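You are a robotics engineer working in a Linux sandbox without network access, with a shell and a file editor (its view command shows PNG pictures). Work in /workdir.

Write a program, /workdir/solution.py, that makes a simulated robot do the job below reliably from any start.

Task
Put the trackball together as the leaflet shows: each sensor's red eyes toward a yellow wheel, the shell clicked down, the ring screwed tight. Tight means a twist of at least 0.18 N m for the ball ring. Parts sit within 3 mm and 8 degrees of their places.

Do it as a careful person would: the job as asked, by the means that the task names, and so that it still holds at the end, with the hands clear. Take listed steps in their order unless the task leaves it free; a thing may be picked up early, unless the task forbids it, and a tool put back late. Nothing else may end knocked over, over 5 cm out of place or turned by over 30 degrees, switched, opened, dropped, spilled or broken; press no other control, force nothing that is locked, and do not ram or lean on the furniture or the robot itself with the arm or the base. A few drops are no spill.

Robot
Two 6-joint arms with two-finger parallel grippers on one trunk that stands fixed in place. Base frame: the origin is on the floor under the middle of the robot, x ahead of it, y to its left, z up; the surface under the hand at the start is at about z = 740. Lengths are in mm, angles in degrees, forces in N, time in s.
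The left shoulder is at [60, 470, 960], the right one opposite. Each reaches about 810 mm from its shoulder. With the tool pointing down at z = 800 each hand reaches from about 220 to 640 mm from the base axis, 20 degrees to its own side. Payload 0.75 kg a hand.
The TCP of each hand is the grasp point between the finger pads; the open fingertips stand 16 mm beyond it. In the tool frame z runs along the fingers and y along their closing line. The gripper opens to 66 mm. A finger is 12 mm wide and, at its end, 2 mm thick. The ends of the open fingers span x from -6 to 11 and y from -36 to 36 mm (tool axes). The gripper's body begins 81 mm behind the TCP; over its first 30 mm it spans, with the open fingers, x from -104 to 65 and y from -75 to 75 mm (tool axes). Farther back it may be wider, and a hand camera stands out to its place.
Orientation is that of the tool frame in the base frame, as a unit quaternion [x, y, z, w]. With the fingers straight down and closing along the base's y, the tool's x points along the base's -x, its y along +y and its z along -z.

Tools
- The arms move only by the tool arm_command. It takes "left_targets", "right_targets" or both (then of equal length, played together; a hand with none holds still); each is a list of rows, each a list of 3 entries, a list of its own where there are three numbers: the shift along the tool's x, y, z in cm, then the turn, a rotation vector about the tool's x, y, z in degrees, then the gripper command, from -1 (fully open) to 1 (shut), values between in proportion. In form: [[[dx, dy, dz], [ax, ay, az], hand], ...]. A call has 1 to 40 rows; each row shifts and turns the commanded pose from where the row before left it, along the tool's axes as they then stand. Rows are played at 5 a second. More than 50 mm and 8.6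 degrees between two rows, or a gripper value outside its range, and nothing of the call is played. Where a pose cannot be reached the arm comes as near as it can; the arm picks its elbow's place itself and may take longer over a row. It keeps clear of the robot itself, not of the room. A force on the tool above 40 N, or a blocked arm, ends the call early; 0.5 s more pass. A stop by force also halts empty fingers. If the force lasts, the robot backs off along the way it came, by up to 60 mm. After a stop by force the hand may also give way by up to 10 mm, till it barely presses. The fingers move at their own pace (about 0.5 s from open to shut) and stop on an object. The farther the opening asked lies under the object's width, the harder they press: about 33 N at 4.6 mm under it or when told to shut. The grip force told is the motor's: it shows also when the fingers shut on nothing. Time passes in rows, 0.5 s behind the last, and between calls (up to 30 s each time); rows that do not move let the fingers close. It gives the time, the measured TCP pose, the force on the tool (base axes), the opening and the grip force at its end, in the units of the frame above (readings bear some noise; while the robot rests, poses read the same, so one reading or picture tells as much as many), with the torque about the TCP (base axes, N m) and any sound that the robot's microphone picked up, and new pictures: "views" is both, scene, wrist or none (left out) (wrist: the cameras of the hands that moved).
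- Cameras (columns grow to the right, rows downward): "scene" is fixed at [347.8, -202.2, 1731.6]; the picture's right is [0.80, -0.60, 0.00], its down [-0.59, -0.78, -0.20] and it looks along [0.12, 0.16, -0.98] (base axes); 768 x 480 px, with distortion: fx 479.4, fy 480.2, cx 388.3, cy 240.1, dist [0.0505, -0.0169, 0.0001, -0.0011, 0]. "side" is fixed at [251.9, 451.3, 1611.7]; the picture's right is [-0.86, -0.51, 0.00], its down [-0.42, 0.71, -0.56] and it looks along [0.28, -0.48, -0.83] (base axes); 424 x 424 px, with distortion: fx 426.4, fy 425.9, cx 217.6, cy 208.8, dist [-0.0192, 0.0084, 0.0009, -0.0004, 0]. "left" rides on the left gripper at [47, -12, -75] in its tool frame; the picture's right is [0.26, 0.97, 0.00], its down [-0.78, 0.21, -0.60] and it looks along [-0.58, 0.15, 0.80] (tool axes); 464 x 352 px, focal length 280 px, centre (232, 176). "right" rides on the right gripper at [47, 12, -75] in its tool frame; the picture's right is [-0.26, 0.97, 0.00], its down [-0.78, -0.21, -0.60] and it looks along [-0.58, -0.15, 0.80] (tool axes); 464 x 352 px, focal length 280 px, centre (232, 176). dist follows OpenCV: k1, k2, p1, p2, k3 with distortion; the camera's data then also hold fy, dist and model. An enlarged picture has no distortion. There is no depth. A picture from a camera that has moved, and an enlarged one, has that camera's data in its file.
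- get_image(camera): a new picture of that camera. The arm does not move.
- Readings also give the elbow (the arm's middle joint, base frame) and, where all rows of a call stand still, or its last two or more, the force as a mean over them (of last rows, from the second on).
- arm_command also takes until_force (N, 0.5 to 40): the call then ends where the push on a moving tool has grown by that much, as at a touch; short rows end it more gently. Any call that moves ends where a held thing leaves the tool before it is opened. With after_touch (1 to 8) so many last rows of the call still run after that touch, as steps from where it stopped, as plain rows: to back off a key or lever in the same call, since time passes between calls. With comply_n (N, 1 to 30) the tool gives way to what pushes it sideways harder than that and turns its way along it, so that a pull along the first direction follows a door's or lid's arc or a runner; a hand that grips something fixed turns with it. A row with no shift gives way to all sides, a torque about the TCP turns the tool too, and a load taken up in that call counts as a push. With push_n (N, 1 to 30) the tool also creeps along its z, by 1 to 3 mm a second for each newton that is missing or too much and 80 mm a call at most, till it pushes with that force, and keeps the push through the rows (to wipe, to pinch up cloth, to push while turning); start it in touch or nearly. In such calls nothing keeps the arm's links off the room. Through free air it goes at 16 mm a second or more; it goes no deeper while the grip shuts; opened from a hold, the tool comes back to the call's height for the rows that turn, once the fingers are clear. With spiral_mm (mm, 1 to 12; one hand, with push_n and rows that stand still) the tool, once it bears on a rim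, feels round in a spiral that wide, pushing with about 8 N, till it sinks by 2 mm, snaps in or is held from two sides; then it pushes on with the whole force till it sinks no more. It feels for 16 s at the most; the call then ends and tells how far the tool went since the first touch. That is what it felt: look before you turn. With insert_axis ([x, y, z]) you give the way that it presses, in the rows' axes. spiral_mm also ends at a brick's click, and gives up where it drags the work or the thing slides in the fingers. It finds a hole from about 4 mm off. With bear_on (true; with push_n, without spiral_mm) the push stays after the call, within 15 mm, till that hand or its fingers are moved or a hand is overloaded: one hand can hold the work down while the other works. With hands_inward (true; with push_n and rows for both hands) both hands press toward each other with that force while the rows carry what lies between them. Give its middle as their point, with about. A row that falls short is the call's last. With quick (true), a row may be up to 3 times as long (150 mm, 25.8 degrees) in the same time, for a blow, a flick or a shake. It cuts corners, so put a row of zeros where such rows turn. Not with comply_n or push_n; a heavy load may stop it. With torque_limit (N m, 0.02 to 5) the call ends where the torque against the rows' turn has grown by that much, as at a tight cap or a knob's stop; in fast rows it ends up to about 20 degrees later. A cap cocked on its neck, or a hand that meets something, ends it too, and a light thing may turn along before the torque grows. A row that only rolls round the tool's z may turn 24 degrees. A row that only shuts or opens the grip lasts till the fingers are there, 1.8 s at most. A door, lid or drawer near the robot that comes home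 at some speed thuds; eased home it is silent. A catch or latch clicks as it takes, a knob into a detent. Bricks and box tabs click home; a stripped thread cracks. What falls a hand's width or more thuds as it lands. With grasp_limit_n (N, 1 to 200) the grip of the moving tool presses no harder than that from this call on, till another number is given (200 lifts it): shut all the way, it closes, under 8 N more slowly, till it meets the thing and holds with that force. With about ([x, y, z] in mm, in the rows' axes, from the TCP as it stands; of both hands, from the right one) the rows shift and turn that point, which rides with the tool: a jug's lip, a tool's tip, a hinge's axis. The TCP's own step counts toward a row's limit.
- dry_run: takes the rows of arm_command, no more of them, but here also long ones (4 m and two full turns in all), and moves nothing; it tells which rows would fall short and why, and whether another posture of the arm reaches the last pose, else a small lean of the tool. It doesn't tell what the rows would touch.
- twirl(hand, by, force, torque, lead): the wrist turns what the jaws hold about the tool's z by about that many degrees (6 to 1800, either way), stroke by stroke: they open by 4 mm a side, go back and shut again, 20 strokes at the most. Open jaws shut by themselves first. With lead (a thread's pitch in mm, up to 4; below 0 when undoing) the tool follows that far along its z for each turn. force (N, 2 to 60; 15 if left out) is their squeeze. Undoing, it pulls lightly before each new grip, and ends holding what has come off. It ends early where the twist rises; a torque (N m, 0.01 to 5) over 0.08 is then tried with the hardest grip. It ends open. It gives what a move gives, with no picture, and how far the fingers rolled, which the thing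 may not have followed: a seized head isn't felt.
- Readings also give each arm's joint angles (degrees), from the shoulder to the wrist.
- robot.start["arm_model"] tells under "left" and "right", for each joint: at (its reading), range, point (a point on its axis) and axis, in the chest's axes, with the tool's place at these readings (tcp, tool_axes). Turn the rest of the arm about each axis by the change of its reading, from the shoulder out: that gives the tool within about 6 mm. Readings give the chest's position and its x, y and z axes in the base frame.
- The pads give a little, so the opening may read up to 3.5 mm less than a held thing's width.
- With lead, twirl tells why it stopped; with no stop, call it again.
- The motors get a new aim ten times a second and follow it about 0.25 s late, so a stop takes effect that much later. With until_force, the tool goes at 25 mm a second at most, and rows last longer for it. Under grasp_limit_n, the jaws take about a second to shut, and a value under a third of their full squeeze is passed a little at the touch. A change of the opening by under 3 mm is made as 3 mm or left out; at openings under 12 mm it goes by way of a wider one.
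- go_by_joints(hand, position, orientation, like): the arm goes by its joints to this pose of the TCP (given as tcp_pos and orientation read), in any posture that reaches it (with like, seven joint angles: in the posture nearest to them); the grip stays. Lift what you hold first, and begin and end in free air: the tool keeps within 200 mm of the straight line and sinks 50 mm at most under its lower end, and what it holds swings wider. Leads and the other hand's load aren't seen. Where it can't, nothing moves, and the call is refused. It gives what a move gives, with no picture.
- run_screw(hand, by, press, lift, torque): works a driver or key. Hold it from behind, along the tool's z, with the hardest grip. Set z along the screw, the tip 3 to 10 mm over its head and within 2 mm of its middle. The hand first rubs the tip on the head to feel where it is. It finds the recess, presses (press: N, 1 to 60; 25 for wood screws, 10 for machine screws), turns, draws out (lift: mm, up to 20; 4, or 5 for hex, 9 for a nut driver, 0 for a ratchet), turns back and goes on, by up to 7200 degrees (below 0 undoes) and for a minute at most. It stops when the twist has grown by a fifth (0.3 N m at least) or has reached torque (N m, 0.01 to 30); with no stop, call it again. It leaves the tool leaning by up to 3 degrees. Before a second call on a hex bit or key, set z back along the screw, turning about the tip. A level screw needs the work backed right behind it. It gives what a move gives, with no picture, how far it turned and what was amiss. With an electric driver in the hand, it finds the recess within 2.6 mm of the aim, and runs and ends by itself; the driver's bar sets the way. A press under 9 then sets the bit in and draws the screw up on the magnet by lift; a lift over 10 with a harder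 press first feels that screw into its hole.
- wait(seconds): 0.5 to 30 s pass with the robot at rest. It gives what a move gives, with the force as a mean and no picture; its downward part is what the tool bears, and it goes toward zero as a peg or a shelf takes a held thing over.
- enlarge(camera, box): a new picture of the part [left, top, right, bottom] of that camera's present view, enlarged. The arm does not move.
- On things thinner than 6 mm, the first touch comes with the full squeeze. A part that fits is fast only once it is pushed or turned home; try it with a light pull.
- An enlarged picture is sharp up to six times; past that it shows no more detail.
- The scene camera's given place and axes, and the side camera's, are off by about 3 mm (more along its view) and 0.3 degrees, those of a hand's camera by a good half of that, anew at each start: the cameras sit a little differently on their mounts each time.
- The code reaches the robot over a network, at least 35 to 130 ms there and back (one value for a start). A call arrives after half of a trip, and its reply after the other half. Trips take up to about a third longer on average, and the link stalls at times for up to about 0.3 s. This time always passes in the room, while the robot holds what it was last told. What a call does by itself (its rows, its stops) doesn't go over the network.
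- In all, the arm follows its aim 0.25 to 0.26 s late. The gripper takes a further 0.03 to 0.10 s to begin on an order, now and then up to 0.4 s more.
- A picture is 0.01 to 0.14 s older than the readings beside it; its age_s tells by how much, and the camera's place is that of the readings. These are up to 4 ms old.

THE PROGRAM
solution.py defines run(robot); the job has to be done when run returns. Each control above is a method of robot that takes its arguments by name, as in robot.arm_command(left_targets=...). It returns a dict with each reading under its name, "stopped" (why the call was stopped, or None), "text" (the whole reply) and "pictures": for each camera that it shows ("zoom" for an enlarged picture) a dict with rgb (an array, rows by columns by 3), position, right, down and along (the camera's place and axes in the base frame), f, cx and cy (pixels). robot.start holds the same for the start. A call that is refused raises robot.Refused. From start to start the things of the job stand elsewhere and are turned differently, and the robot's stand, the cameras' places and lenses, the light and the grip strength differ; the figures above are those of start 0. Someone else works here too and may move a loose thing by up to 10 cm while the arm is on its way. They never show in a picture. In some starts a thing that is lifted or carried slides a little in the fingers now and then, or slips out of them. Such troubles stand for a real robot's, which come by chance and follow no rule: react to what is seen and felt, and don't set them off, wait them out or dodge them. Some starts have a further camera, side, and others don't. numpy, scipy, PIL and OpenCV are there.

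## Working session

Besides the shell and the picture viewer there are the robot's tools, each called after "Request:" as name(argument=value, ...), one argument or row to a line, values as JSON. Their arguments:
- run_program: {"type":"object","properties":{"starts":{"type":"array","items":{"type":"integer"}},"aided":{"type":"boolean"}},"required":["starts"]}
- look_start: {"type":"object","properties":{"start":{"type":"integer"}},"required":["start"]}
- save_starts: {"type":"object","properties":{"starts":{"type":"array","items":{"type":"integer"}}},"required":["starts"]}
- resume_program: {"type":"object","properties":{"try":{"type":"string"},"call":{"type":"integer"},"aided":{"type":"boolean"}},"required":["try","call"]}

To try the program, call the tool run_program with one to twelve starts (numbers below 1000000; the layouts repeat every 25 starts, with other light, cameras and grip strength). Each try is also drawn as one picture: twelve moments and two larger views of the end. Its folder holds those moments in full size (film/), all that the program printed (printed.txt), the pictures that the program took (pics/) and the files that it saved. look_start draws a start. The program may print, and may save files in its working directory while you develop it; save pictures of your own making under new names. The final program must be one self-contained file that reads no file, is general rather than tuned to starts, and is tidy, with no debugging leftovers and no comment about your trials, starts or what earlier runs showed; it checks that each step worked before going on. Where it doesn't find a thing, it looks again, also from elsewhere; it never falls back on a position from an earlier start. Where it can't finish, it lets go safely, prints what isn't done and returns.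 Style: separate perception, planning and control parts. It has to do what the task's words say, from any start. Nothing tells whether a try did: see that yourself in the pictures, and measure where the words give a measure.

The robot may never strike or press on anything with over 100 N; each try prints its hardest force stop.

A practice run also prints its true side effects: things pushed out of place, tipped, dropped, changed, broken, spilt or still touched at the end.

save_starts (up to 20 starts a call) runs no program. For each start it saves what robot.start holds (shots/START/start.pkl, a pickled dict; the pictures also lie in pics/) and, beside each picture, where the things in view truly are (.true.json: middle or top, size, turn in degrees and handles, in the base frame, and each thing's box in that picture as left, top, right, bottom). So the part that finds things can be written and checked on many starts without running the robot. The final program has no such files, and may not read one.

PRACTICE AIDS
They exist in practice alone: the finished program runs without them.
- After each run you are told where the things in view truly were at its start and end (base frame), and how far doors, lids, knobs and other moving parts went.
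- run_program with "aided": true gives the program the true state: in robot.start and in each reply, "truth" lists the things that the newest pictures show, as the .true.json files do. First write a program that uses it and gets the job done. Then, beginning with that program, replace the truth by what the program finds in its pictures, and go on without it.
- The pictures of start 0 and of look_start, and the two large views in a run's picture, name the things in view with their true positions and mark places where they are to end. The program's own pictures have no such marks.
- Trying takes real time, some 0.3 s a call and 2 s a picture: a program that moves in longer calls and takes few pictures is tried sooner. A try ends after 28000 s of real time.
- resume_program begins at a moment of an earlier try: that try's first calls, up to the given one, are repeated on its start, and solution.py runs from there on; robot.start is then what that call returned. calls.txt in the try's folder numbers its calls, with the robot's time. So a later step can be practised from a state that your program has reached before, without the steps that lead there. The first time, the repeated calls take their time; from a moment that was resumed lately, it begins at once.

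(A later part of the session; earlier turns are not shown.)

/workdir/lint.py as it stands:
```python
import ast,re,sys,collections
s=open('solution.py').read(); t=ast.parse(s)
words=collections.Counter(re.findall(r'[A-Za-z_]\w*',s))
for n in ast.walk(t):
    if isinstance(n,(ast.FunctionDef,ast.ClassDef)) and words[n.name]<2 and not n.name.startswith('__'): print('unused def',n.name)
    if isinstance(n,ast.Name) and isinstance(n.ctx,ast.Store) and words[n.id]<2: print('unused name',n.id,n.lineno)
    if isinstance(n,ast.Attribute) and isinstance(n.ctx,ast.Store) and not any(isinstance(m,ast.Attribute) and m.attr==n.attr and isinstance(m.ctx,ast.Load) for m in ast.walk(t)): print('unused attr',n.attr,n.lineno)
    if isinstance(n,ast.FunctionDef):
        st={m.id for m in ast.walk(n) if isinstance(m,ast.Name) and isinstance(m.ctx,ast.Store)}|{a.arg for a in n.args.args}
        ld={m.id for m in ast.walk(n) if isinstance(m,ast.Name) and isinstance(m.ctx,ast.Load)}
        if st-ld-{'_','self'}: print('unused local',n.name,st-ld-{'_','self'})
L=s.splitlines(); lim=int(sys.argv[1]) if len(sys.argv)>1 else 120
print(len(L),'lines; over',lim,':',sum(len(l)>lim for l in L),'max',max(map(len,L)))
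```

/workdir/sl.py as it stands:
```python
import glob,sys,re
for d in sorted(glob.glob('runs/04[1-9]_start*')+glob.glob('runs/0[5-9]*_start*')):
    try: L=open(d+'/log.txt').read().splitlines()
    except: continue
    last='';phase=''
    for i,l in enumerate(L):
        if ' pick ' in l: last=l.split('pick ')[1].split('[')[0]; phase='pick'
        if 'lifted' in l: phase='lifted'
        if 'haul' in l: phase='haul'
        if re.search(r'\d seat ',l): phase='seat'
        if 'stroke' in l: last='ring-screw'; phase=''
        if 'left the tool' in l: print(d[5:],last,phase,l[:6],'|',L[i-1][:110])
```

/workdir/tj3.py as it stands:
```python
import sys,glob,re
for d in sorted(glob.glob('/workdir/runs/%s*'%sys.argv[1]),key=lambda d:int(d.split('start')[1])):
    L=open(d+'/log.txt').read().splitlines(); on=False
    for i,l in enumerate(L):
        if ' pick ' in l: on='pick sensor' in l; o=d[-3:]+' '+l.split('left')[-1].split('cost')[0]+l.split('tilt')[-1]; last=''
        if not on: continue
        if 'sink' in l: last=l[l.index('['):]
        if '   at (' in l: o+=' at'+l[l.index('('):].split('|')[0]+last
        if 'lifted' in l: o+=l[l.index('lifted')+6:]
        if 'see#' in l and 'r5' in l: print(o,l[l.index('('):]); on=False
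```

```bash
cd /workdir && cp -r src src_ctx11b && python sl.py | grep 050_; grep -h "gave way" runs/050_*/log.txt | awk '{printf "%.1f/%.0f ", $4,$5}'; echo; grep -B8 -A6 "not seen in its seat" runs/050_start140/log.txt | cut -c1-170; grep -B7 -A6 "not on the neck" runs/050_start145/log.txt | cut -c1-170;  grep -B4 -A12 "left the tool" runs/050_start170/log.txt | cut -c1-250; python tj3.py 050 | awk '{print}' | cut -c1-170 | grep -c .; grep -c lifted runs/050_*/log.txt
```

```text
050_start133 shell right  seat  511 S |  506 seat shell right
050_start138 base right  haul   70 S |   68       haul [-0.08  0.02  2.53] [1.16 0.25 0.  ] [12.5  4.5 -4.2] 7.3
050_start157 base right  haul   77 S |   75       haul [ 3.97 -1.26  0.54] [ 0.79 -0.32  0.  ] [14.3  4.5 -1.2] 13.3
050_start169 base right  haul   76 S |   74       haul [1.24 0.54 0.47] [0.17 0.12 0.  ] [16.6  8.8 -0.7] 7.4
050_start170 shell right  seat  505 S |  495 seat shell right
0.7/1 0.9/4 0.9/3 0.7/0 1.1/3 0.8/2 0.5/3 1.2/5 1.1/6 1.4/6 1.0/4 0.9/5 0.1/0 0.2/1 0.7/4 0.5/4 0.4/2 1.1/6 0.3/0 1.5/8 0.7/1 1.3/3 0.1/0 0.6/3 0.2/0 
 388       sink (-0.75 -0.12 -3.00 | -0.2 0.2 -0.3) lag 7.6 [-4.3  7.7 17.1]
 388    down (-1.55 0.09 -0.32 | -0.3 -0.2 0.3)
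 388   see#46 sensor r5 s0.75 l0.94 /9 n269 (-1.28 0.38 -0.35 | 2.1 5.9 -0.4)
 388    gave way 1.3804892605512473 6.30119233704165
 395   see#47 base r12 s0.72 l0.79 /3 n330 (-0.15 0.28 -0.07 | 0.2 0.0 0.0)
 395    base [303.8 35.8 739.9 | -0.0 0.2 yaw 144.8] [-0.49 -0.6   0.52  1.34  0.08  0.32]
 395   see#48 sensor r4 s0.84 l0.83 /7 n364 (1.10 1.19 4.48 | -1.2 4.4 0.2)
 395   see#49 sensor r12 s0.49 l0.58 /9 n215 (-10.43 0.40 2.59 | 3.2 -2.2 -179.7)
 395 Setback: the sensor is not seen in its seat.
 405 survey scene shell(486 -163 748;-14)3.4 base(303 35 741;145)2.2 leaflet(689 -10 740;-91)1.7 roller h(542 219 739;-91)1.9 shell ho(563 -205 739;-90)3.4 ball(608 -315 
 405 survey side shell(486 -163 748;-14)3.4 base(303 35 741;145)2.2 leaflet(689 -10 740;-91)1.7 roller h(542 219 739;-91)1.9 shell ho(563 -205 739;-90)3.4 ball(608 -315 7
 426   see#50 base r30 s0.77 l0.75 /4 n343 (0.40 -0.41 -0.06 | 0.1 -0.2 0.1)
 426    base [303.2 34.7 740.0 | 0.0 0.0 yaw 144.6] [-0.41 -0.6   0.51  1.13 -0.02  0.43]
 426   see#51 sensor r4 s0.90 l0.96 /7 n361 (0.63 0.18 0.78 | 0.4 3.1 0.3)
 438   see#52 base r12 s0.82 l0.92 /1 n369 (-0.87 -1.29 0.51 | 0.1 0.3 0.1)
 633   see#79 shell r12 s0.62 l0.83 /2 n112 (-0.16 -0.56 -0.44 | 0.5 0.1 0.1)
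 633    base [295.6 42.9 739.8 | -0.0 0.2 yaw -168.1] [-1.45 -0.89  0.62  4.29 -0.16 -0.28]
 633   see#80 ring r4 s0.86 l0.89 /1 n208 (-0.22 -0.10 0.54 | -0.6 -0.1 0.1)
 641   see#81 shell r12 s0.99 l0.98 /1 n159 (-0.72 -0.29 0.08 | -0.4 -0.0 -0.1)
 641    base [296.2 43.0 740.0 | -0.0 -0.0 yaw -168.2] [-1.45 -0.9   0.62  4.26 -0.08 -0.28]
 641   see#82 ring r4 s0.89 l0.86 /1 n215 (-0.59 -1.01 1.88 | 0.0 -0.1 0.9)
 641   see#83 ring r12 s0.88 l0.86 /2 n214 (-0.54 -1.03 1.98 | -0.0 -0.2 1.2)
 641 Setback: the ring is not on the neck.
 651 survey scene shell(296 43 748;-168)3.9 leaflet(701 -106 740;-95)1.7 roller h(548 219 740;-93)2.0 shell ho(524 -204 739;-102)7.3 ring(551 -279 746;-16)0.6 idler ro(18
 651 survey side shell(296 43 748;-168)3.9 leaflet(701 -106 740;-95)1.7 roller h(548 219 740;-93)2.0 shell ho(524 -204 739;-102)7.3 ring(551 -279 746;-16)0.6 idler ro(181
 674   see#84 shell r30 s0.83 l0.85 /3 n222 (1.59 -0.37 0.06 | 0.2 0.1 0.2)
 674    base [295.2 42.9 740.0 | -0.0 0.0 yaw -168.4] [-1.62 -0.88  0.6   4.41 -0.16 -0.24]
 674   see#85 ring r4 s0.78 l0.89 /1 n188 (-0.49 -0.32 0.75 | -0.2 0.2 1.1)
 688   see#86 shell r12 s0.98 l0.99 /1 n213 (-2.24 0.44 0.02 | -0.2 0.0 -0.1)
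 492    width 44.0
 495    lifted [-1.41 -0.2  -4.48] [-0.5  0.2 -4.8]
 495   see#63 shell r5 s0.91 l1.00 /2 n194 (0.24 -0.16 -0.35 | 0.0 -0.1 0.2)
 495 seat shell right
 505 Setback: the right arm was stopped in row 33 (right hand): the held thing left the tool; the commanded pose is now the measured one.
 517 survey scene shell(392 10 748;139)2.5 base(297 57 740;-168)1.4 leaflet(701 -124 740;-95)1.4 roller h(550 221 740;-93)1.8 shell ho(525 -203 739;-102)6.4 ball(547 -280 769;-0)2.5 ring(459 -305 740;3)1.7 sensor(577 166 762;90)0.4 idler ro(193 400 7
 531   see#64 base r30 s0.78 l0.67 /3 n359 (4.22 1.08 0.35 | -0.1 -0.1 -0.3)
 531    base [295.5 56.1 740.0 | -0.0 -0.0 yaw -168.5] [-0.78  0.66 -0.98 -0.51  1.83  1.31]
 534   see#65 base r12 s0.73 l0.76 /1 n348 (0.33 0.40 0.08 | 0.0 0.2 -0.0)
 534    base [295.1 55.7 740.0 | -0.1 -0.0 yaw -168.5] [-0.82  0.68 -1.   -0.4   1.86  1.23]
 542   see#66 shell r18 s0.80 l1.00 /4 n192 (8.27 0.83 7.49 | 0.3 -16.9 3.2)
 542 pick shell left [385.1 14.6 755.4 | 16.9 -0.1 yaw 142.2] cost 42 w 45.4 58 prog 1 tilt 2
 545   see#67 shell r6 s0.80 l1.00 /1 n203 (0.14 -0.72 -0.09 | 0.1 0.0 0.0)
 547    settled 1 (-0.50 0.07 -0.65 | -0.0 0.0 -0.1)
 549       sink (-0.39 0.29 -5.44 | -0.1 0.1 -0.1) lag 0.8 [ 0.7 -1.2  2.1]
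 551       sink (-0.64 0.08 -0.32 | -0.0 0.0 -0.1) lag -0.3 [ 1.1 -1.   3. ]
 551    at (-0.64 0.08 -0.32 | -0.0 0.0 -0.1)
25
runs/050_start133/log.txt:10
runs/050_start137/log.txt:8
runs/050_start138/log.txt:8
runs/050_start139/log.txt:8
runs/050_start140/log.txt:8
runs/050_start141/log.txt:8
runs/050_start145/log.txt:8
runs/050_start155/log.txt:9
runs/050_start157/log.txt:9
runs/050_start169/log.txt:8
runs/050_start170/log.txt:9
runs/050_start179/log.txt:9
```

```bash
cd /workdir; ls; wc -l src/*; cat build.py
```

```text
__pycache__
an1.py
an2.py
an3.py
an4.py
an5.py
an6.py
an_sink.py
baseP.pkl
big.py
build.py
cache_sv.py
ckpt_a.pkl
ckpt_b.pkl
ckpt_c.pkl
ckpt_d.pkl
ckpt_e.pkl
cp.py
cs.pkl
cs.py
cs2.py
cs3.pkl
cs3.py
dev.py
devlib.py
ds.pkl
ds.py
e1.py
e2.py
e3.py
e4.py
ed.py
exp10.py
exp11.py
exp2.py
exp3.py
exp4.py
exp5.py
exp6.py
exp7.py
exp8.py
exp9.py
exp_ctl.py
exp_ik.py
exp_sink.py
fb3.py
fb4.py
fitbase.py
fitbase2.py
fitfinger.py
fitfinger0.py
fitparts.py
fitparts2.py
found.pkl
fr.py
fr2.py
fr3.py
front.pkl
fs.py
kin0.py
lab.py
lint.py
mk.py
mont.py
ortho.py
picks.pkl
pics
rb.py
rl.py
rs.py
runs
sensor_looks.pkl
sh.py
shots
showlog.py
sl.py
solution.py
solution_041.py
solution_046.py
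solution_047.py
solution_048.py
solution_050.py
src
src_ctx10a
src_ctx10b
src_ctx11a
src_ctx11b
src_ctx4
src_ctx5
src_ctx6
src_ctx7
src_ctx9a
st.py
st2.py
start0
sv.py
t1.py
t2.py
t3.py
tb.py
td.py
td2.py
tidy1.py
tj.py
tj2.py
tj3.py
tl.py
tm.py
tp.py
tp2.py
tp3.py
tp4.py
truths.py
ts.pkl
ts.py
ts2.py
ts3.py
ts4.py
ts5.py
v
vm.py
vs.py
     9 src/00_head.py
   168 src/10_geometry.py
    12 src/12_dev.py
   165 src/20_shapes.py
   275 src/30_edges.py
    82 src/34_survey.py
   142 src/35_detect.py
    93 src/36_handcam.py
   111 src/38_bench.py
    87 src/40_chain.py
    33 src/45_room.py
   185 src/50_grips.py
    78 src/52_lanes.py
   315 src/60_arm.py
   506 src/70_job.py
  2261 total
import glob,sys,re
final='--final' in sys.argv
parts=[]
for f in sorted(glob.glob('/workdir/src/*.py')):
    lines=open(f).read().splitlines()
    if final: lines=[l for l in lines if not l.rstrip().endswith('#dev')]
    t='\n'.join(lines).strip('\n')
    if t: parts.append(t)
s='\n\n\n'.join(parts)+'\n'
open('/workdir/solution.py','w').write(s)
compile(s,'solution.py','exec'); print(len(s.splitlines()),'lines', 'final' if final else 'dev')
```

```bash
cd /workdir; python build.py --final; python lint.py; awk 'length>120' solution.py | wc -l; sed -n 1,560p solution.py
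```

```text
2249 lines final
unused local onward {'limit'}
2249 lines; over 120 : 0 max 120
0
"""Assemble the trackball: rollers, sensors, shell, ball and ring, in the leaflet's order."""
import collections
import itertools

import cv2
import numpy as np
from scipy import ndimage
from scipy.spatial import ConvexHull
from scipy.spatial.transform import Rotation


# ----------------------------------------------------------------------------- geometry

X, Y, Z = np.eye(3)
DOWN = np.diag([-1.0, 1.0, -1.0])


def unit(v):
    v = np.asarray(v, float)
    return v / np.maximum(np.linalg.norm(v, axis=-1, keepdims=True), 1e-12)


def turn(vector):
    """Rotation matrix of a rotation vector in degrees."""
    return cv2.Rodrigues(np.radians(np.asarray(vector, float)))[0]


def turn_of(rotation):
    """Rotation vector, in degrees, of a rotation matrix."""
    return Rotation.from_matrix(rotation).as_rotvec(degrees=True)


def turn_between(a, b):
    """The shortest rotation that takes direction a to direction b."""
    axis = np.cross(unit(a), unit(b))
    return turn(unit(axis) * np.degrees(np.arctan2(np.linalg.norm(axis), unit(a) @ unit(b))))


def pose(position=(0, 0, 0), rotation=None):
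    frame = np.eye(4)
    frame[:3, 3] = position
    if rotation is not None:
        frame[:3, :3] = rotation
    return frame


def flat(x, y, z, yaw):
    return pose((x, y, z), turn(Z * yaw))


def inv(frame):
    return pose(-frame[:3, :3].T @ frame[:3, 3], frame[:3, :3].T)


def apply(frame, points):
    return np.asarray(points, float) @ frame[:3, :3].T + frame[:3, 3]


def shifted(frame, shift):
    return pose(frame[:3, 3] + shift, frame[:3, :3])


def swivel(point, vector):
    """A turn by a rotation vector about a point."""
    return pose(point, turn(vector)) @ pose(-point)


def blend(a, b, share):
    rotation = a[:3, :3] @ turn(turn_of(a[:3, :3].T @ b[:3, :3]) * share)
    return pose(a[:3, 3] + (b[:3, 3] - a[:3, 3]) * share, rotation)


def gap(a, b):
    """Distance and angle between two poses."""
    return np.linalg.norm(a[:3, 3] - b[:3, 3]), np.linalg.norm(turn_of(a[:3, :3].T @ b[:3, :3]))


def heading(vector):
    return np.degrees(np.arctan2(vector[1], vector[0]))


def angle(a, b):
    return np.degrees(np.arccos(np.clip(unit(a) @ unit(b), -1, 1)))


def wrap(degrees):
    return (degrees + 180) % 360 - 180


def spots(xs, ys):
    return np.array(list(itertools.product(xs, ys)), float)


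def grid(xs, ys, z, spacing):
    xs, ys = (np.linspace(a, b, int(abs(b - a) / spacing) + 2) for a, b in (xs, ys))
    return np.insert(spots(xs, ys), 2, z, axis=1)


class Solid:
    """A convex body of one colour; trace tells which of its edges show reliably: "all", "outline" or None."""

    def __init__(self, corners, colour, trace="all"):
        self.corners = np.asarray(corners, float)
        self.colour = np.asarray(colour, float)
        self.trace = trace
        hull = ConvexHull(self.corners)
        self.planes = hull.equations[np.unique(np.round(hull.equations, 4) + 0.0, axis=0, return_index=True)[1]]
        ends, sides = [], []
        for i, (triangle, others) in enumerate(zip(hull.simplices, hull.neighbors)):
            for k, j in enumerate(others):
                if j > i and hull.equations[i, :3] @ hull.equations[j, :3] < 0.99999:
                    ends.append(self.corners[np.delete(triangle, k)])
                    sides.append(hull.equations[[i, j], :3])
        self.ends, self.sides = np.array(ends), np.array(sides)

    def moved(self, frame):
        return Solid(apply(frame, self.corners), self.colour, self.trace)


def block(xs, ys, zs, colour, trace="all"):
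    return Solid(list(itertools.product(xs, ys, zs)), colour, trace)


def prism(axis, span, outline, colour, trace="all"):
    """An outline, given in the other two coordinates, drawn out along an axis."""
    return Solid([np.insert(np.array(p, float), axis, s) for p in outline for s in span], colour, trace)


def circle(radius, count=32, start=0.0):
    a = np.radians(start) + np.arange(count) * 2 * np.pi / count
    return radius * np.stack([np.cos(a), np.sin(a)], 1)


def tube(inner, outer, zs, colour, count=32, trace="all"):
    a, b = circle(inner, count), circle(outer, count)
    return [prism(2, zs, [a[k - 1], a[k], b[k - 1], b[k]], colour, trace) for k in range(count)]


class Shape:
    """A rigid thing made of solids, with points sampled along its edges."""

    def __init__(self, solids, spacing=1.0):
        self.solids = solids
        self.colours = np.array([s.colour for s in solids])
        self.corners = np.concatenate([s.corners for s in solids])
        self.middles = np.array([(s.corners.max(0) + s.corners.min(0)) / 2 for s in solids])
        self.radii = np.array([np.linalg.norm(s.corners - m, axis=1).max() for s, m in zip(solids, self.middles)])
        points, tangents, sides, smooth = [], [], [], []
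        for solid in solids:
            for (a, b), side in zip(solid.ends, solid.sides) if solid.trace else ():
                count = max(1, int(np.linalg.norm(b - a) / spacing))
                points.append(a + np.outer((np.arange(count) + 0.5) / count, b - a))
                tangents.append(np.tile(unit(b - a), (count, 1)))
                sides.append(np.tile(side, (count, 1, 1)))
                smooth.append(np.full(count, solid.trace == "outline" or side[0] @ side[1] > 0.9))
        if points:
            self.points, self.tangents, self.sides, self.smooth = map(np.concatenate, (points, tangents, sides, smooth))

    def cast(self, eye, rays):
        """Distance, solid (or -1) and face normal that each unit ray from the eye meets first."""
        depth, which, normal = np.full(len(rays), np.inf), np.full(len(rays), -1), np.zeros((len(rays), 3))
        offsets = self.middles - eye
        miss = (offsets ** 2).sum(1) - (rays @ offsets.T) ** 2
        for k, solid in enumerate(self.solids):
            near = np.flatnonzero(miss[:, k] <= self.radii[k] ** 2)
            if not len(near):
                continue
            slope = rays[near] @ solid.planes[:, :3].T
            slope[np.abs(slope) < 1e-9] = 1e-9
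            along = -(solid.planes[:, :3] @ eye + solid.planes[:, 3]) / slope
            entries = np.where(slope < 0, along, -np.inf)
            face, enter = entries.argmax(1), entries.max(1)
            hit = (enter > 0) & (enter < np.where(slope > 0, along, np.inf).min(1)) & (enter < depth[near])
            depth[near[hit]], which[near[hit]], normal[near[hit]] = enter[hit], k, solid.planes[face[hit], :3]
        return depth, which, normal

    def clearance(self, points):
        """A lower bound of each point's distance from the shape; negative inside."""
        return np.min([(points @ s.planes[:, :3].T + s.planes[:, 3]).max(1) for s in self.solids], 0)


# ----------------------------------------------------------------------------- the shapes of the things

INK, BLACK, RUBBER, GREY, STEEL = (25, 25, 27), (32, 32, 34), (55, 56, 60), (85, 88, 94), (150, 150, 150)
WHITE, CREAM, BUTTON, YELLOW, TAN = (222, 220, 210), (225, 215, 185), (130, 130, 132), (220, 165, 40), (200, 170, 110)
GREEN, RED, BLUE, SKY, SLATE = (35, 115, 60), (190, 45, 42), (45, 75, 135), (120, 170, 205), (75, 110, 145)

TABLE = 740.0
PLATE = 10.0
TIP = pose((2.3, 0.0, 18.0))
SIDES = (-1, 1)


def finger(side, opening):
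    inner = opening / 2
    wedge = [(x, side * (inner + y), z) for x, z in ((4.83, 0.0), (-4.83, -0.6)) for y in (-0.05, 1.85)]
    wedge += [(x, side * (inner + y), -80) for x, y in ((21.0, 7.6), (-34.3, 8.2), (20.6, 37.5), (-34.3, 37.5))]
    knuckle = prism(1, (side * (inner + 7), side * (inner + 28)), circle(11.5, 12) + (13.75, -66.6), INK, None)
    return [Solid(wedge, INK), knuckle]


def fingers(opening):
    return Shape(finger(-1, opening) + finger(1, opening))


def cradles(spans, end, floor, axis, colour):
    """Two forks and two end walls for an axle along x."""
    seat, top, solids = axis - 3.1, axis + 3.5, []
    for span in spans:
        solids.append(block(span, (-6.35, 6.35), (floor, seat), colour))
        for s in SIDES:
            prong = [(s * 3.26, seat), (s * 6.35, seat), (s * 6.35, top), (s * 4.53, top), (s * 3.26, top - 2)]
            solids.append(prism(0, span, prong, colour))
    for s in SIDES:
        wall = [(s * (end + x), z) for x, z in ((0, floor), (2.1, floor), (2.1, top), (1.16, top), (0, top - 2.1))]
        solids.append(prism(1, (-6.35, 6.35), wall, colour))
    return solids


def encoder_cradles(floor, axis, colour):
    return cradles([(-16.1, -10.95), (20.95, 26.55)], 26.5, floor, axis, colour)


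def idler_cradles(floor, axis, colour):
    return cradles([(-18.05, -12.45), (12.45, 18.05)], 18.0, floor, axis, colour)


def slot(inner, outer, zs, bevel, colour):
    """A pocket for a board that stands across x; inner and outer are half sizes."""
    solids = []
    for s, axis in itertools.product(SIDES, (0, 1)):
        a, b, reach = s * inner[axis], s * outer[axis], outer[1 - axis]
        outline = [(a, zs[0]), (b, zs[0]), (b, zs[1]), (a + s * bevel, zs[1]), (a, zs[1] - bevel)]
        solids.append(prism(1 - axis, (-reach, reach), outline, colour))
    return solids


def placed(solids, frame):
    return [solid.moved(frame) for solid in solids]


# Places in the base's frame: its origin is on the table, the circuit board with the switches lies toward -y.
NECK = 12.5
ENCODER_SEATS = [flat(-13.1, 34.55, 20, 0), flat(21.93, -0.48, 20, 90)]
IDLER_SEAT = flat(-15.6, -2.98, 20, -45)
SENSOR_SEATS = [seat @ pose((-32.62, 0, 0)) for seat in ENCODER_SEATS]
SHELL_SEAT = pose((0, 0, 8))
BALL_SEAT = pose((0, NECK, 31))
RING_SEAT = pose((0, NECK, 38))
RING_TRAVEL = 3.0

# Places in the roller holder's frame.
SENSOR_STANDS = [pose((50.5, y, 22)) for y in (31.8, -42.5)]


def base_solids():
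    layers = ((2.6, 0), (0, 2.6), (0, 6.75), (1.2, 7.95))
    plate = [(*corner, z) for inset, z in layers for corner in spots(SIDES, SIDES) * (55 - inset, 67.4 - inset)]
    solids = [Solid(plate, GREY, "outline")]
    for s in SIDES:
        solids.append(prism(1, (-63.1, 63.1), [(s * 49.55, 7.95), (s * 51.85, 7.95), (s * 49.55, 13.75)], GREY))
        solids.append(prism(0, (-50.8, 50.8), [(s * 62.08, 7.95), (s * 64.15, 7.95), (s * 62.08, 13.75)], GREY))
        solids.append(block((s * 18.5, s * 31.45), (-53.35, -47.5), (9.6, 15.85), BLACK))
        solids.append(block((s * 23.4, s * 26.55), (-51.5, -49.35), (15.85, 17.2), RED))
    solids.append(block((-42, 42), (-58.4, -42.45), (7.95, 9.6), GREEN))
    solids.append(block((-9, 9), (-53.6, -47.25), (9.6, 12.6), BLACK))
    for seat in ENCODER_SEATS:
        solids += placed(encoder_cradles(-12.05, 0, WHITE), seat)
    for seat in SENSOR_SEATS:
        solids += placed(slot((0.85, 12.15), (3.82, 15.12), (-12.05, -4.07), 1.11, BLACK), seat)
    return solids + placed(idler_cradles(-12.05, 0, WHITE), IDLER_SEAT)


def shell_solids():
    neck = tube(19.7, 22.8, (24.4, 32.2), CREAM) + tube(21, 31, (25, 27.1), CREAM, 12, None)
    solids = placed(neck, pose((0, NECK, 0)))
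    for s in SIDES:
        solids.append(block((s * 5.35, s * 45), (-60.35, -39), (27.1, 30.05), BUTTON))
        solids.append(block((s * 21, s * 55), (-67.5, 67.5), (25, 27.1), CREAM))
        solids.append(block((-21, 21), (NECK + s * 21, s * 67.5), (25, 27.1), CREAM))
        solids.append(block((s * 52.5, s * 55), (-67.5, 67.5), (0, 25), CREAM))
        solids.append(block((-52.5, 52.5), (s * 65, s * 67.5), (0, 25), CREAM))
    return solids


def holder_solids(half_width):
    xs = (-half_width, half_width)
    return [block(xs, (-85, 85), (0, PLATE), SKY), block(xs, (81, 85), (PLATE, 28), SKY)]


def roller_holder_solids():
    solids = holder_solids(85) + placed(idler_cradles(10, 23, SLATE), pose((-38.6, -54.6, 0)))
    for y in (44.7, -2.4):
        solids += placed(encoder_cradles(10, 23, SLATE), pose((-38.6, y, 0)))
    for stand in SENSOR_STANDS:
        solids += placed(slot((0.85, 12.15), (4.1, 15.6), (-12, -4.9), 0.95, SLATE), stand)
    return solids


def rod(span, radius, bevel, colour):
    rings = [(span[0], radius - bevel), (span[0] + bevel, radius), (span[1] - bevel, radius), (span[1], radius - bevel)]
    return Solid([(x, *point) for x, size in rings for point in circle(size, 32)], colour, "outline")


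def sphere(radius, colour):
    latitudes = np.radians(np.arange(-84, 85, 12))
    return Solid([(*point, radius * np.sin(a)) for a in latitudes for point in circle(radius * np.cos(a), 30)], colour)


def sensor_solids():
    """The board with its solder pads on both faces, and the block with the two eyes, which look along x."""
    def dot(x, height, middle, radius, colour):
        return Solid([(x, *point) for point in circle(radius, 8) + middle] + [(x + height, *middle)], colour)

    pads = [(-6.18, 7.51), (-4.44, 5.74), (4.1, 7.27), (-1.57, 2.6), (8.66, 2.55), (-8.62, -1.45), (-9.25, -4.55),
            (4.28, -3.32), (-0.53, -6.08), (-2.88, -7.5), (1.75, -7.43), (5.97, -8.74), (9.5, -5.15)]
    solids = [block((-0.8, 0.8), (-12, 12), (-12, 12), GREEN), block((0.8, 4.6), (-5.9, 5.9), (5.05, 11.3), BLACK)]
    solids += [dot(4.6, 0.4, (s * 3.0, 7.8), 2.05, RED) for s in SIDES]
    return solids + [dot(s * 0.8, s * 0.02, pad, 0.59, TAN) for s in SIDES for pad in pads]


BASE = Shape(base_solids(), 0.7)
ENCODER = Shape([rod((-26, 26), 3.04, 0.8, STEEL), rod((-9.4, 19), 6, 0.75, RUBBER),
                 prism(0, (-22.52, -19.86), circle(10.02, 40), YELLOW)], 0.4)
IDLER = Shape([rod((-17.5, 17.5), 3, 0.8, STEEL), rod((-11.1, 11.1), 6.07, 0.8, STEEL)], 0.4)
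SENSOR, BARE_SENSOR = Shape(sensor_solids(), 0.4), Shape(sensor_solids()[:2])
SHELL = Shape(shell_solids(), 0.8)
BALL = Shape([sphere(19.05, RED)], 1.0)
RING = Shape(tube(17.33, 26, (6, 10), BLUE, 48) + tube(23, 26.6, (0, 8.3), BLUE, 24, None), 0.5)
ROLLER_HOLDER = Shape(roller_holder_solids(), 1.0)
SHELL_HOLDER = Shape(holder_solids(110) + placed(tube(10.5, 14.5, (10, 16), SKY, 16), pose((72, 35, 0))), 1.5)
LEAFLET = Shape([prism(0, (-210, 210), [(0, 0), (0, 4), (186, 265), (193, 265), (193, 0)], WHITE)], 4.0)
DECK = Shape([block((-200, 170), (-650, 650), (0, 815), INK, None)])


class Thing:
    def __init__(self, shape, frame):
        self.shape, self.frame = shape, frame

    @property
    def body(self):
        return self.shape, self.frame

    @property
    def place(self):
        return self.frame[:3, 3]


# ----------------------------------------------------------------------------- perception: fitting shapes to edges

DARK_LEVEL = 12.0  # added to colours before their logarithm is taken
EDGE_LEVEL = 0.02  # the weakest change of log colour per pixel that counts as an edge
RIVAL_EDGES, RIVAL_SHARE = 4, 0.15  # how many edges a point may choose from, and how weak they may be
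PRIOR_WEIGHT = 0.03
REACHES = (18, 11, 6, 3)  # pixels within which edges are sought, round by round
WIDTHS = (5, 4, 3, 2.5, 2, 1.5, 1.5)  # pixels within which edges pull, step by step
SCATTER = np.r_[np.zeros((1, 6)), np.random.default_rng(0).normal(size=(127, 6))]


class View:
    """A picture with its pinhole camera; frame is the camera's pose in the axes that things are fitted in."""

    def __init__(self, picture, frame=None):
        self.picture, self.rgb = picture, picture["rgb"]
        self.f, self.centre = picture["f"], np.array([picture["cx"], picture["cy"]]) - 0.5
        self.size = np.array(self.rgb.shape[1::-1])
        self.frame = camera_pose(picture) if frame is None else frame
        self.log = cv2.GaussianBlur(np.log(self.rgb.astype(np.float32) + DARK_LEVEL), (0, 0), 0.8)

    def project(self, points):
        local = apply(inv(self.frame), points)
        return self.centre + self.f * local[..., :2] / np.maximum(local[..., 2:], 1.0)

    def rays(self, pixels):
        plane = (np.asarray(pixels, float) - self.centre) / self.f
        return unit(np.concatenate([plane, np.ones_like(plane[..., :1])], -1)) @ self.frame[:3, :3].T

    def inside(self, pixels, margin=0):
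        return ((pixels >= margin) & (pixels <= self.size - 1 - margin)).all(-1)

    def scale(self, point):
        """Pixels per millimetre at a point."""
        return self.f / max(apply(inv(self.frame), point)[2], 1.0)


def camera_pose(picture):
    axes = np.array([picture["right"], picture["down"], picture["along"]], float).T
    return pose(picture["position"], Rotation.from_matrix(axes).as_matrix())


def sample(image, pixels):
    pixels = pixels.astype(np.float32)
    return cv2.remap(image, pixels[..., 0], pixels[..., 1], cv2.INTER_LINEAR, borderMode=cv2.BORDER_REPLICATE)


def first_hits(view, pixels, things):
    """Distance, thing, colour (nan: nothing) and normal that is seen at each pixel."""
    rays = view.rays(pixels)
    depth, owner = np.full(len(rays), np.inf), np.full(len(rays), -1)
    colour, normal = np.full((len(rays), 3), np.nan), np.zeros((len(rays), 3))
    for k, (shape, frame) in enumerate(things):
        d, which, n = shape.cast(apply(inv(frame), view.frame[:3, 3]), rays @ frame[:3, :3])
        nearer = d < depth
        depth[nearer], owner[nearer] = d[nearer], k
        colour[nearer], normal[nearer] = shape.colours[which[nearer]], n[nearer] @ frame[:3, :3].T
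    return depth, owner, colour, normal


class Outline:
    """The edge points of a shape that a view should show, and the change of colour across each."""

    def __init__(self, view, shape, frame, others=(), most=900, margin=3.0):
        self.view = view
        to_eye = apply(inv(frame), view.frame[:3, 3]) - shape.points
        facing = np.einsum("nkj,nj->nk", shape.sides, unit(to_eye)) > 0
        keep = np.where(shape.smooth, facing.sum(1) == 1, facing.any(1))
        keep &= view.inside(view.project(apply(frame, shape.points)), 3)
        index = np.flatnonzero(keep)
        index = index[np.linspace(0, len(index) - 1, min(len(index), 3 * most)).astype(int)]
        self.index, self.points, self.tangents = index, shape.points[index], shape.tangents[index]
        self.step, self.weight = np.zeros((len(index), 3)), np.ones(len(index))
        if not len(index):
            return
        pixels, normals = self.locate(frame)
        distance = np.linalg.norm(to_eye[index], axis=1)
        own = [(shape, frame)]
        eye = apply(inv(frame), view.frame[:3, 3])
        keep = shape.cast(eye, -unit(to_eye[index]))[0] > distance - 0.4
        for side in (-margin, 0, margin) if others else ():
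            keep &= first_hits(view, pixels + side * normals, others)[0] > distance - 0.4
        (d0, _, c0, n0), (d1, _, c1, n1) = (first_hits(view, pixels + s * normals, own) for s in (-1.2, 1.2))
        step = np.log(c1 + DARK_LEVEL) - np.log(c0 + DARK_LEVEL)
        same = np.abs(step).max(1) < 0.01
        keep &= ~(same & ((n0 * n1).sum(1) > 0.85)) & (np.isfinite(d0) | np.isfinite(d1))
        step = np.nan_to_num(step)
        known = np.linalg.norm(step, axis=1) > 0.6
        self.step = np.where(known[:, None], unit(step), 0.0)
        self.weight = np.where(same, 0.5, 1.0)
        keep = np.flatnonzero(keep)
        self.select(keep[np.linspace(0, len(keep) - 1, min(len(keep), most)).astype(int)])

    def select(self, keep):
        for name in ("index", "points", "tangents", "step", "weight"):
            setattr(self, name, getattr(self, name)[keep])

    def locate(self, frame):
        pixels = self.view.project(apply(frame, self.points))
        along = unit(self.view.project(apply(frame, self.points + 0.1 * self.tangents)) - pixels)
        return pixels, along[:, ::-1] * [-1, 1]

    def responses(self, frame, reach):
        """Edge strength along each point's normal, from -reach to reach pixels."""
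        pixels, normals = self.locate(frame)
        offsets = np.arange(-reach - 1, reach + 2)
        line = pixels[:, None] + normals[:, None] * offsets[None, :, None]
        along = normals[:, None, ::-1] * [-1, 1]
        profile = sum(sample(self.view.log, line + s * along) for s in (-1.0, 0.0, 1.0)) / 3
        slope = (profile[:, 2:] - profile[:, :-2]) / 2
        signed = np.einsum("nkc,nc->nk", slope, self.step)
        return np.where(self.step.any(1)[:, None], signed, np.linalg.norm(slope, axis=2))

    def crossings(self, frame, reach):
        """How far along each point's normal the strongest few edges cross it, and how much each of them counts."""
        strength = self.responses(frame, reach + 1)
        left, mid, right = strength[:, :-2], strength[:, 1:-1], strength[:, 2:]
        peaks = np.where((mid > left) & (mid >= right) & (mid > EDGE_LEVEL), mid, 0)
        fine = 0.5 * (left - right) / np.minimum(left - 2 * mid + right, -1e-6)
        best = np.argsort(-peaks, axis=1)[:, :RIVAL_EDGES]
        peaks, fine = np.take_along_axis(peaks, best, 1), np.take_along_axis(fine, best, 1)
        offsets = np.where(peaks > RIVAL_SHARE * peaks[:, :1], best - reach + np.clip(fine, -0.5, 0.5), 1e3)
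        return offsets, self.weight[:, None] * np.minimum(peaks / 0.12, 1)

    def jacobian(self, frame):
        """Pixels along the normals per shift (mm) and turn (degrees) about the shape's origin."""
        normals, lever = self.locate(frame)[1], self.points @ frame[:3, :3].T
        local = apply(inv(self.view.frame), lever + frame[:3, 3])
        pull = np.c_[normals, -(normals * local[:, :2]).sum(1) / local[:, 2]] * self.view.f / local[:, 2:]
        pull = pull @ self.view.frame[:3, :3].T
        return np.c_[pull, np.radians(np.cross(lever, pull))]


Fit = collections.namedtuple("Fit", "score count frame")


def best_step(jacobian, offsets, weights, away, slack, reach):
    """The small change of pose that lays most points on their edges, sought from many starts at once.

    Returns it with the pixels by which each point then misses its nearest edge.
    """
    prior = PRIOR_WEIGHT * weights[:, 0].sum() / np.square(slack)
    spread = np.linalg.inv(np.diag(2 / np.square(slack)) + jacobian.T @ jacobian / len(jacobian) * (4 / reach) ** 2)
    steps = SCATTER[:1 if reach <= 3 else None] @ np.linalg.cholesky(spread).T
    squares, points = np.einsum("ni,nj->nij", jacobian, jacobian).reshape(-1, 36), np.arange(len(jacobian))
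    for width in WIDTHS:
        misses = (steps @ jacobian.T)[:, :, None] - offsets
        nearest = np.abs(misses).argmin(2)
        misses, counts = np.take_along_axis(misses, nearest[..., None], 2)[..., 0], weights[points, nearest]
        closeness = np.maximum(1 - (misses / width) ** 2, 0)
        merits = (counts * closeness ** 3).sum(1) - (away + steps) ** 2 @ prior
        pulls, stiffness = counts * closeness ** 2, prior * width ** 2 / 3
        normal = (pulls @ squares).reshape(-1, 6, 6) + np.diag(stiffness)
        slope = (pulls * misses) @ jacobian + stiffness * (away + steps)
        steps = steps - np.linalg.solve(normal, slope[..., None])[..., 0]
        steps = steps[np.argsort(-merits)[:max(1, len(steps) // 2)]]
    return steps[0], np.abs((jacobian @ steps[0])[:, None] - offsets).min(1)


def fit_shapes(seen, frame, others, reaches, slack, most=450):
    """Pull (view, shape) pairs onto their edges; slack is how far each freedom may be from the given pose.

    Returns the share of the expected edges that were found, their number, and the pose.
    """
    guess = frame
    for reach in reaches:
        outlines = [Outline(view, shape, frame, others, most) for view, shape in seen]
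        outlines = [outline for outline in outlines if len(outline.points) > 5]
        if not outlines:
            return Fit(0.0, 0, frame)
        measures = [(outline.jacobian(frame), *outline.crossings(frame, reach)) for outline in outlines]
        jacobian, offsets, weights = map(np.concatenate, zip(*measures))
        away = np.r_[frame[:3, 3] - guess[:3, 3], turn_of(frame[:3, :3] @ guess[:3, :3].T)]
        step, misses = best_step(jacobian, offsets, weights + 1e-3, away, slack, reach)
        frame = pose(frame[:3, 3] + step[:3], turn(step[3:]) @ frame[:3, :3])
    found = misses < 1.0
    return Fit(np.average(found, weights=np.concatenate([o.weight for o in outlines])), int(found.sum()), frame)


def edge_votes(outline, frame, radius, stride):
    """How well the outline meets edges when it is slid over the picture by up to radius pixels."""
    small = cv2.resize(cv2.GaussianBlur(outline.view.log, (0, 0), 0.6 * stride), None, fx=1 / stride, fy=1 / stride,
                       interpolation=cv2.INTER_AREA)
    reach = int(radius / stride)
    pad = reach + 2
    gy, gx = (np.pad(g, ((pad, pad), (pad, pad), (0, 0))) for g in np.gradient(small, axis=(0, 1)))
    votes = np.zeros((2 * reach + 1, 2 * reach + 1), np.float32)
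    pixels, normals = outline.locate(frame)
    seen = outline.view.inside(pixels)
    for pixel, (nx, ny), step, weight in zip(pixels[seen], normals[seen], outline.step[seen], outline.weight[seen]):
        u, v = np.round((pixel + 0.5) / stride - 0.5).astype(int) + 2
        window = np.s_[v:v + 2 * reach + 1, u:u + 2 * reach + 1]
        mix = (step if step.any() else np.full(3, 0.58)).astype(np.float32)
        ax, ay = gx[window] @ mix, gy[window] @ mix
        across = ax * nx + ay * ny
        across = across if step.any() else np.abs(across)
        votes += weight * np.maximum(across - np.abs(ay * nx - ax * ny), 0) / (np.hypot(ax, ay) + 0.06)
    return votes / max(outline.weight.sum(), 1.0), reach


def matches(view, shape, guesses, others, radius, slack, swing=False):
    """Fits of a shape to the likeliest places in a view, up to radius mm from the guessed poses; the best is first.

    With swing a guess is turned about the camera, as when the camera's direction is in doubt; else it is shifted.
    """
    eye, peaks = view.frame[:3, 3], []
    for guess in guesses:
        outline = Outline(view, shape, guess, others, most=220)
        if len(outline.index) < 8:
            continue
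        middle = apply(guess, outline.points.mean(0))
        reach = radius * view.scale(middle)
```

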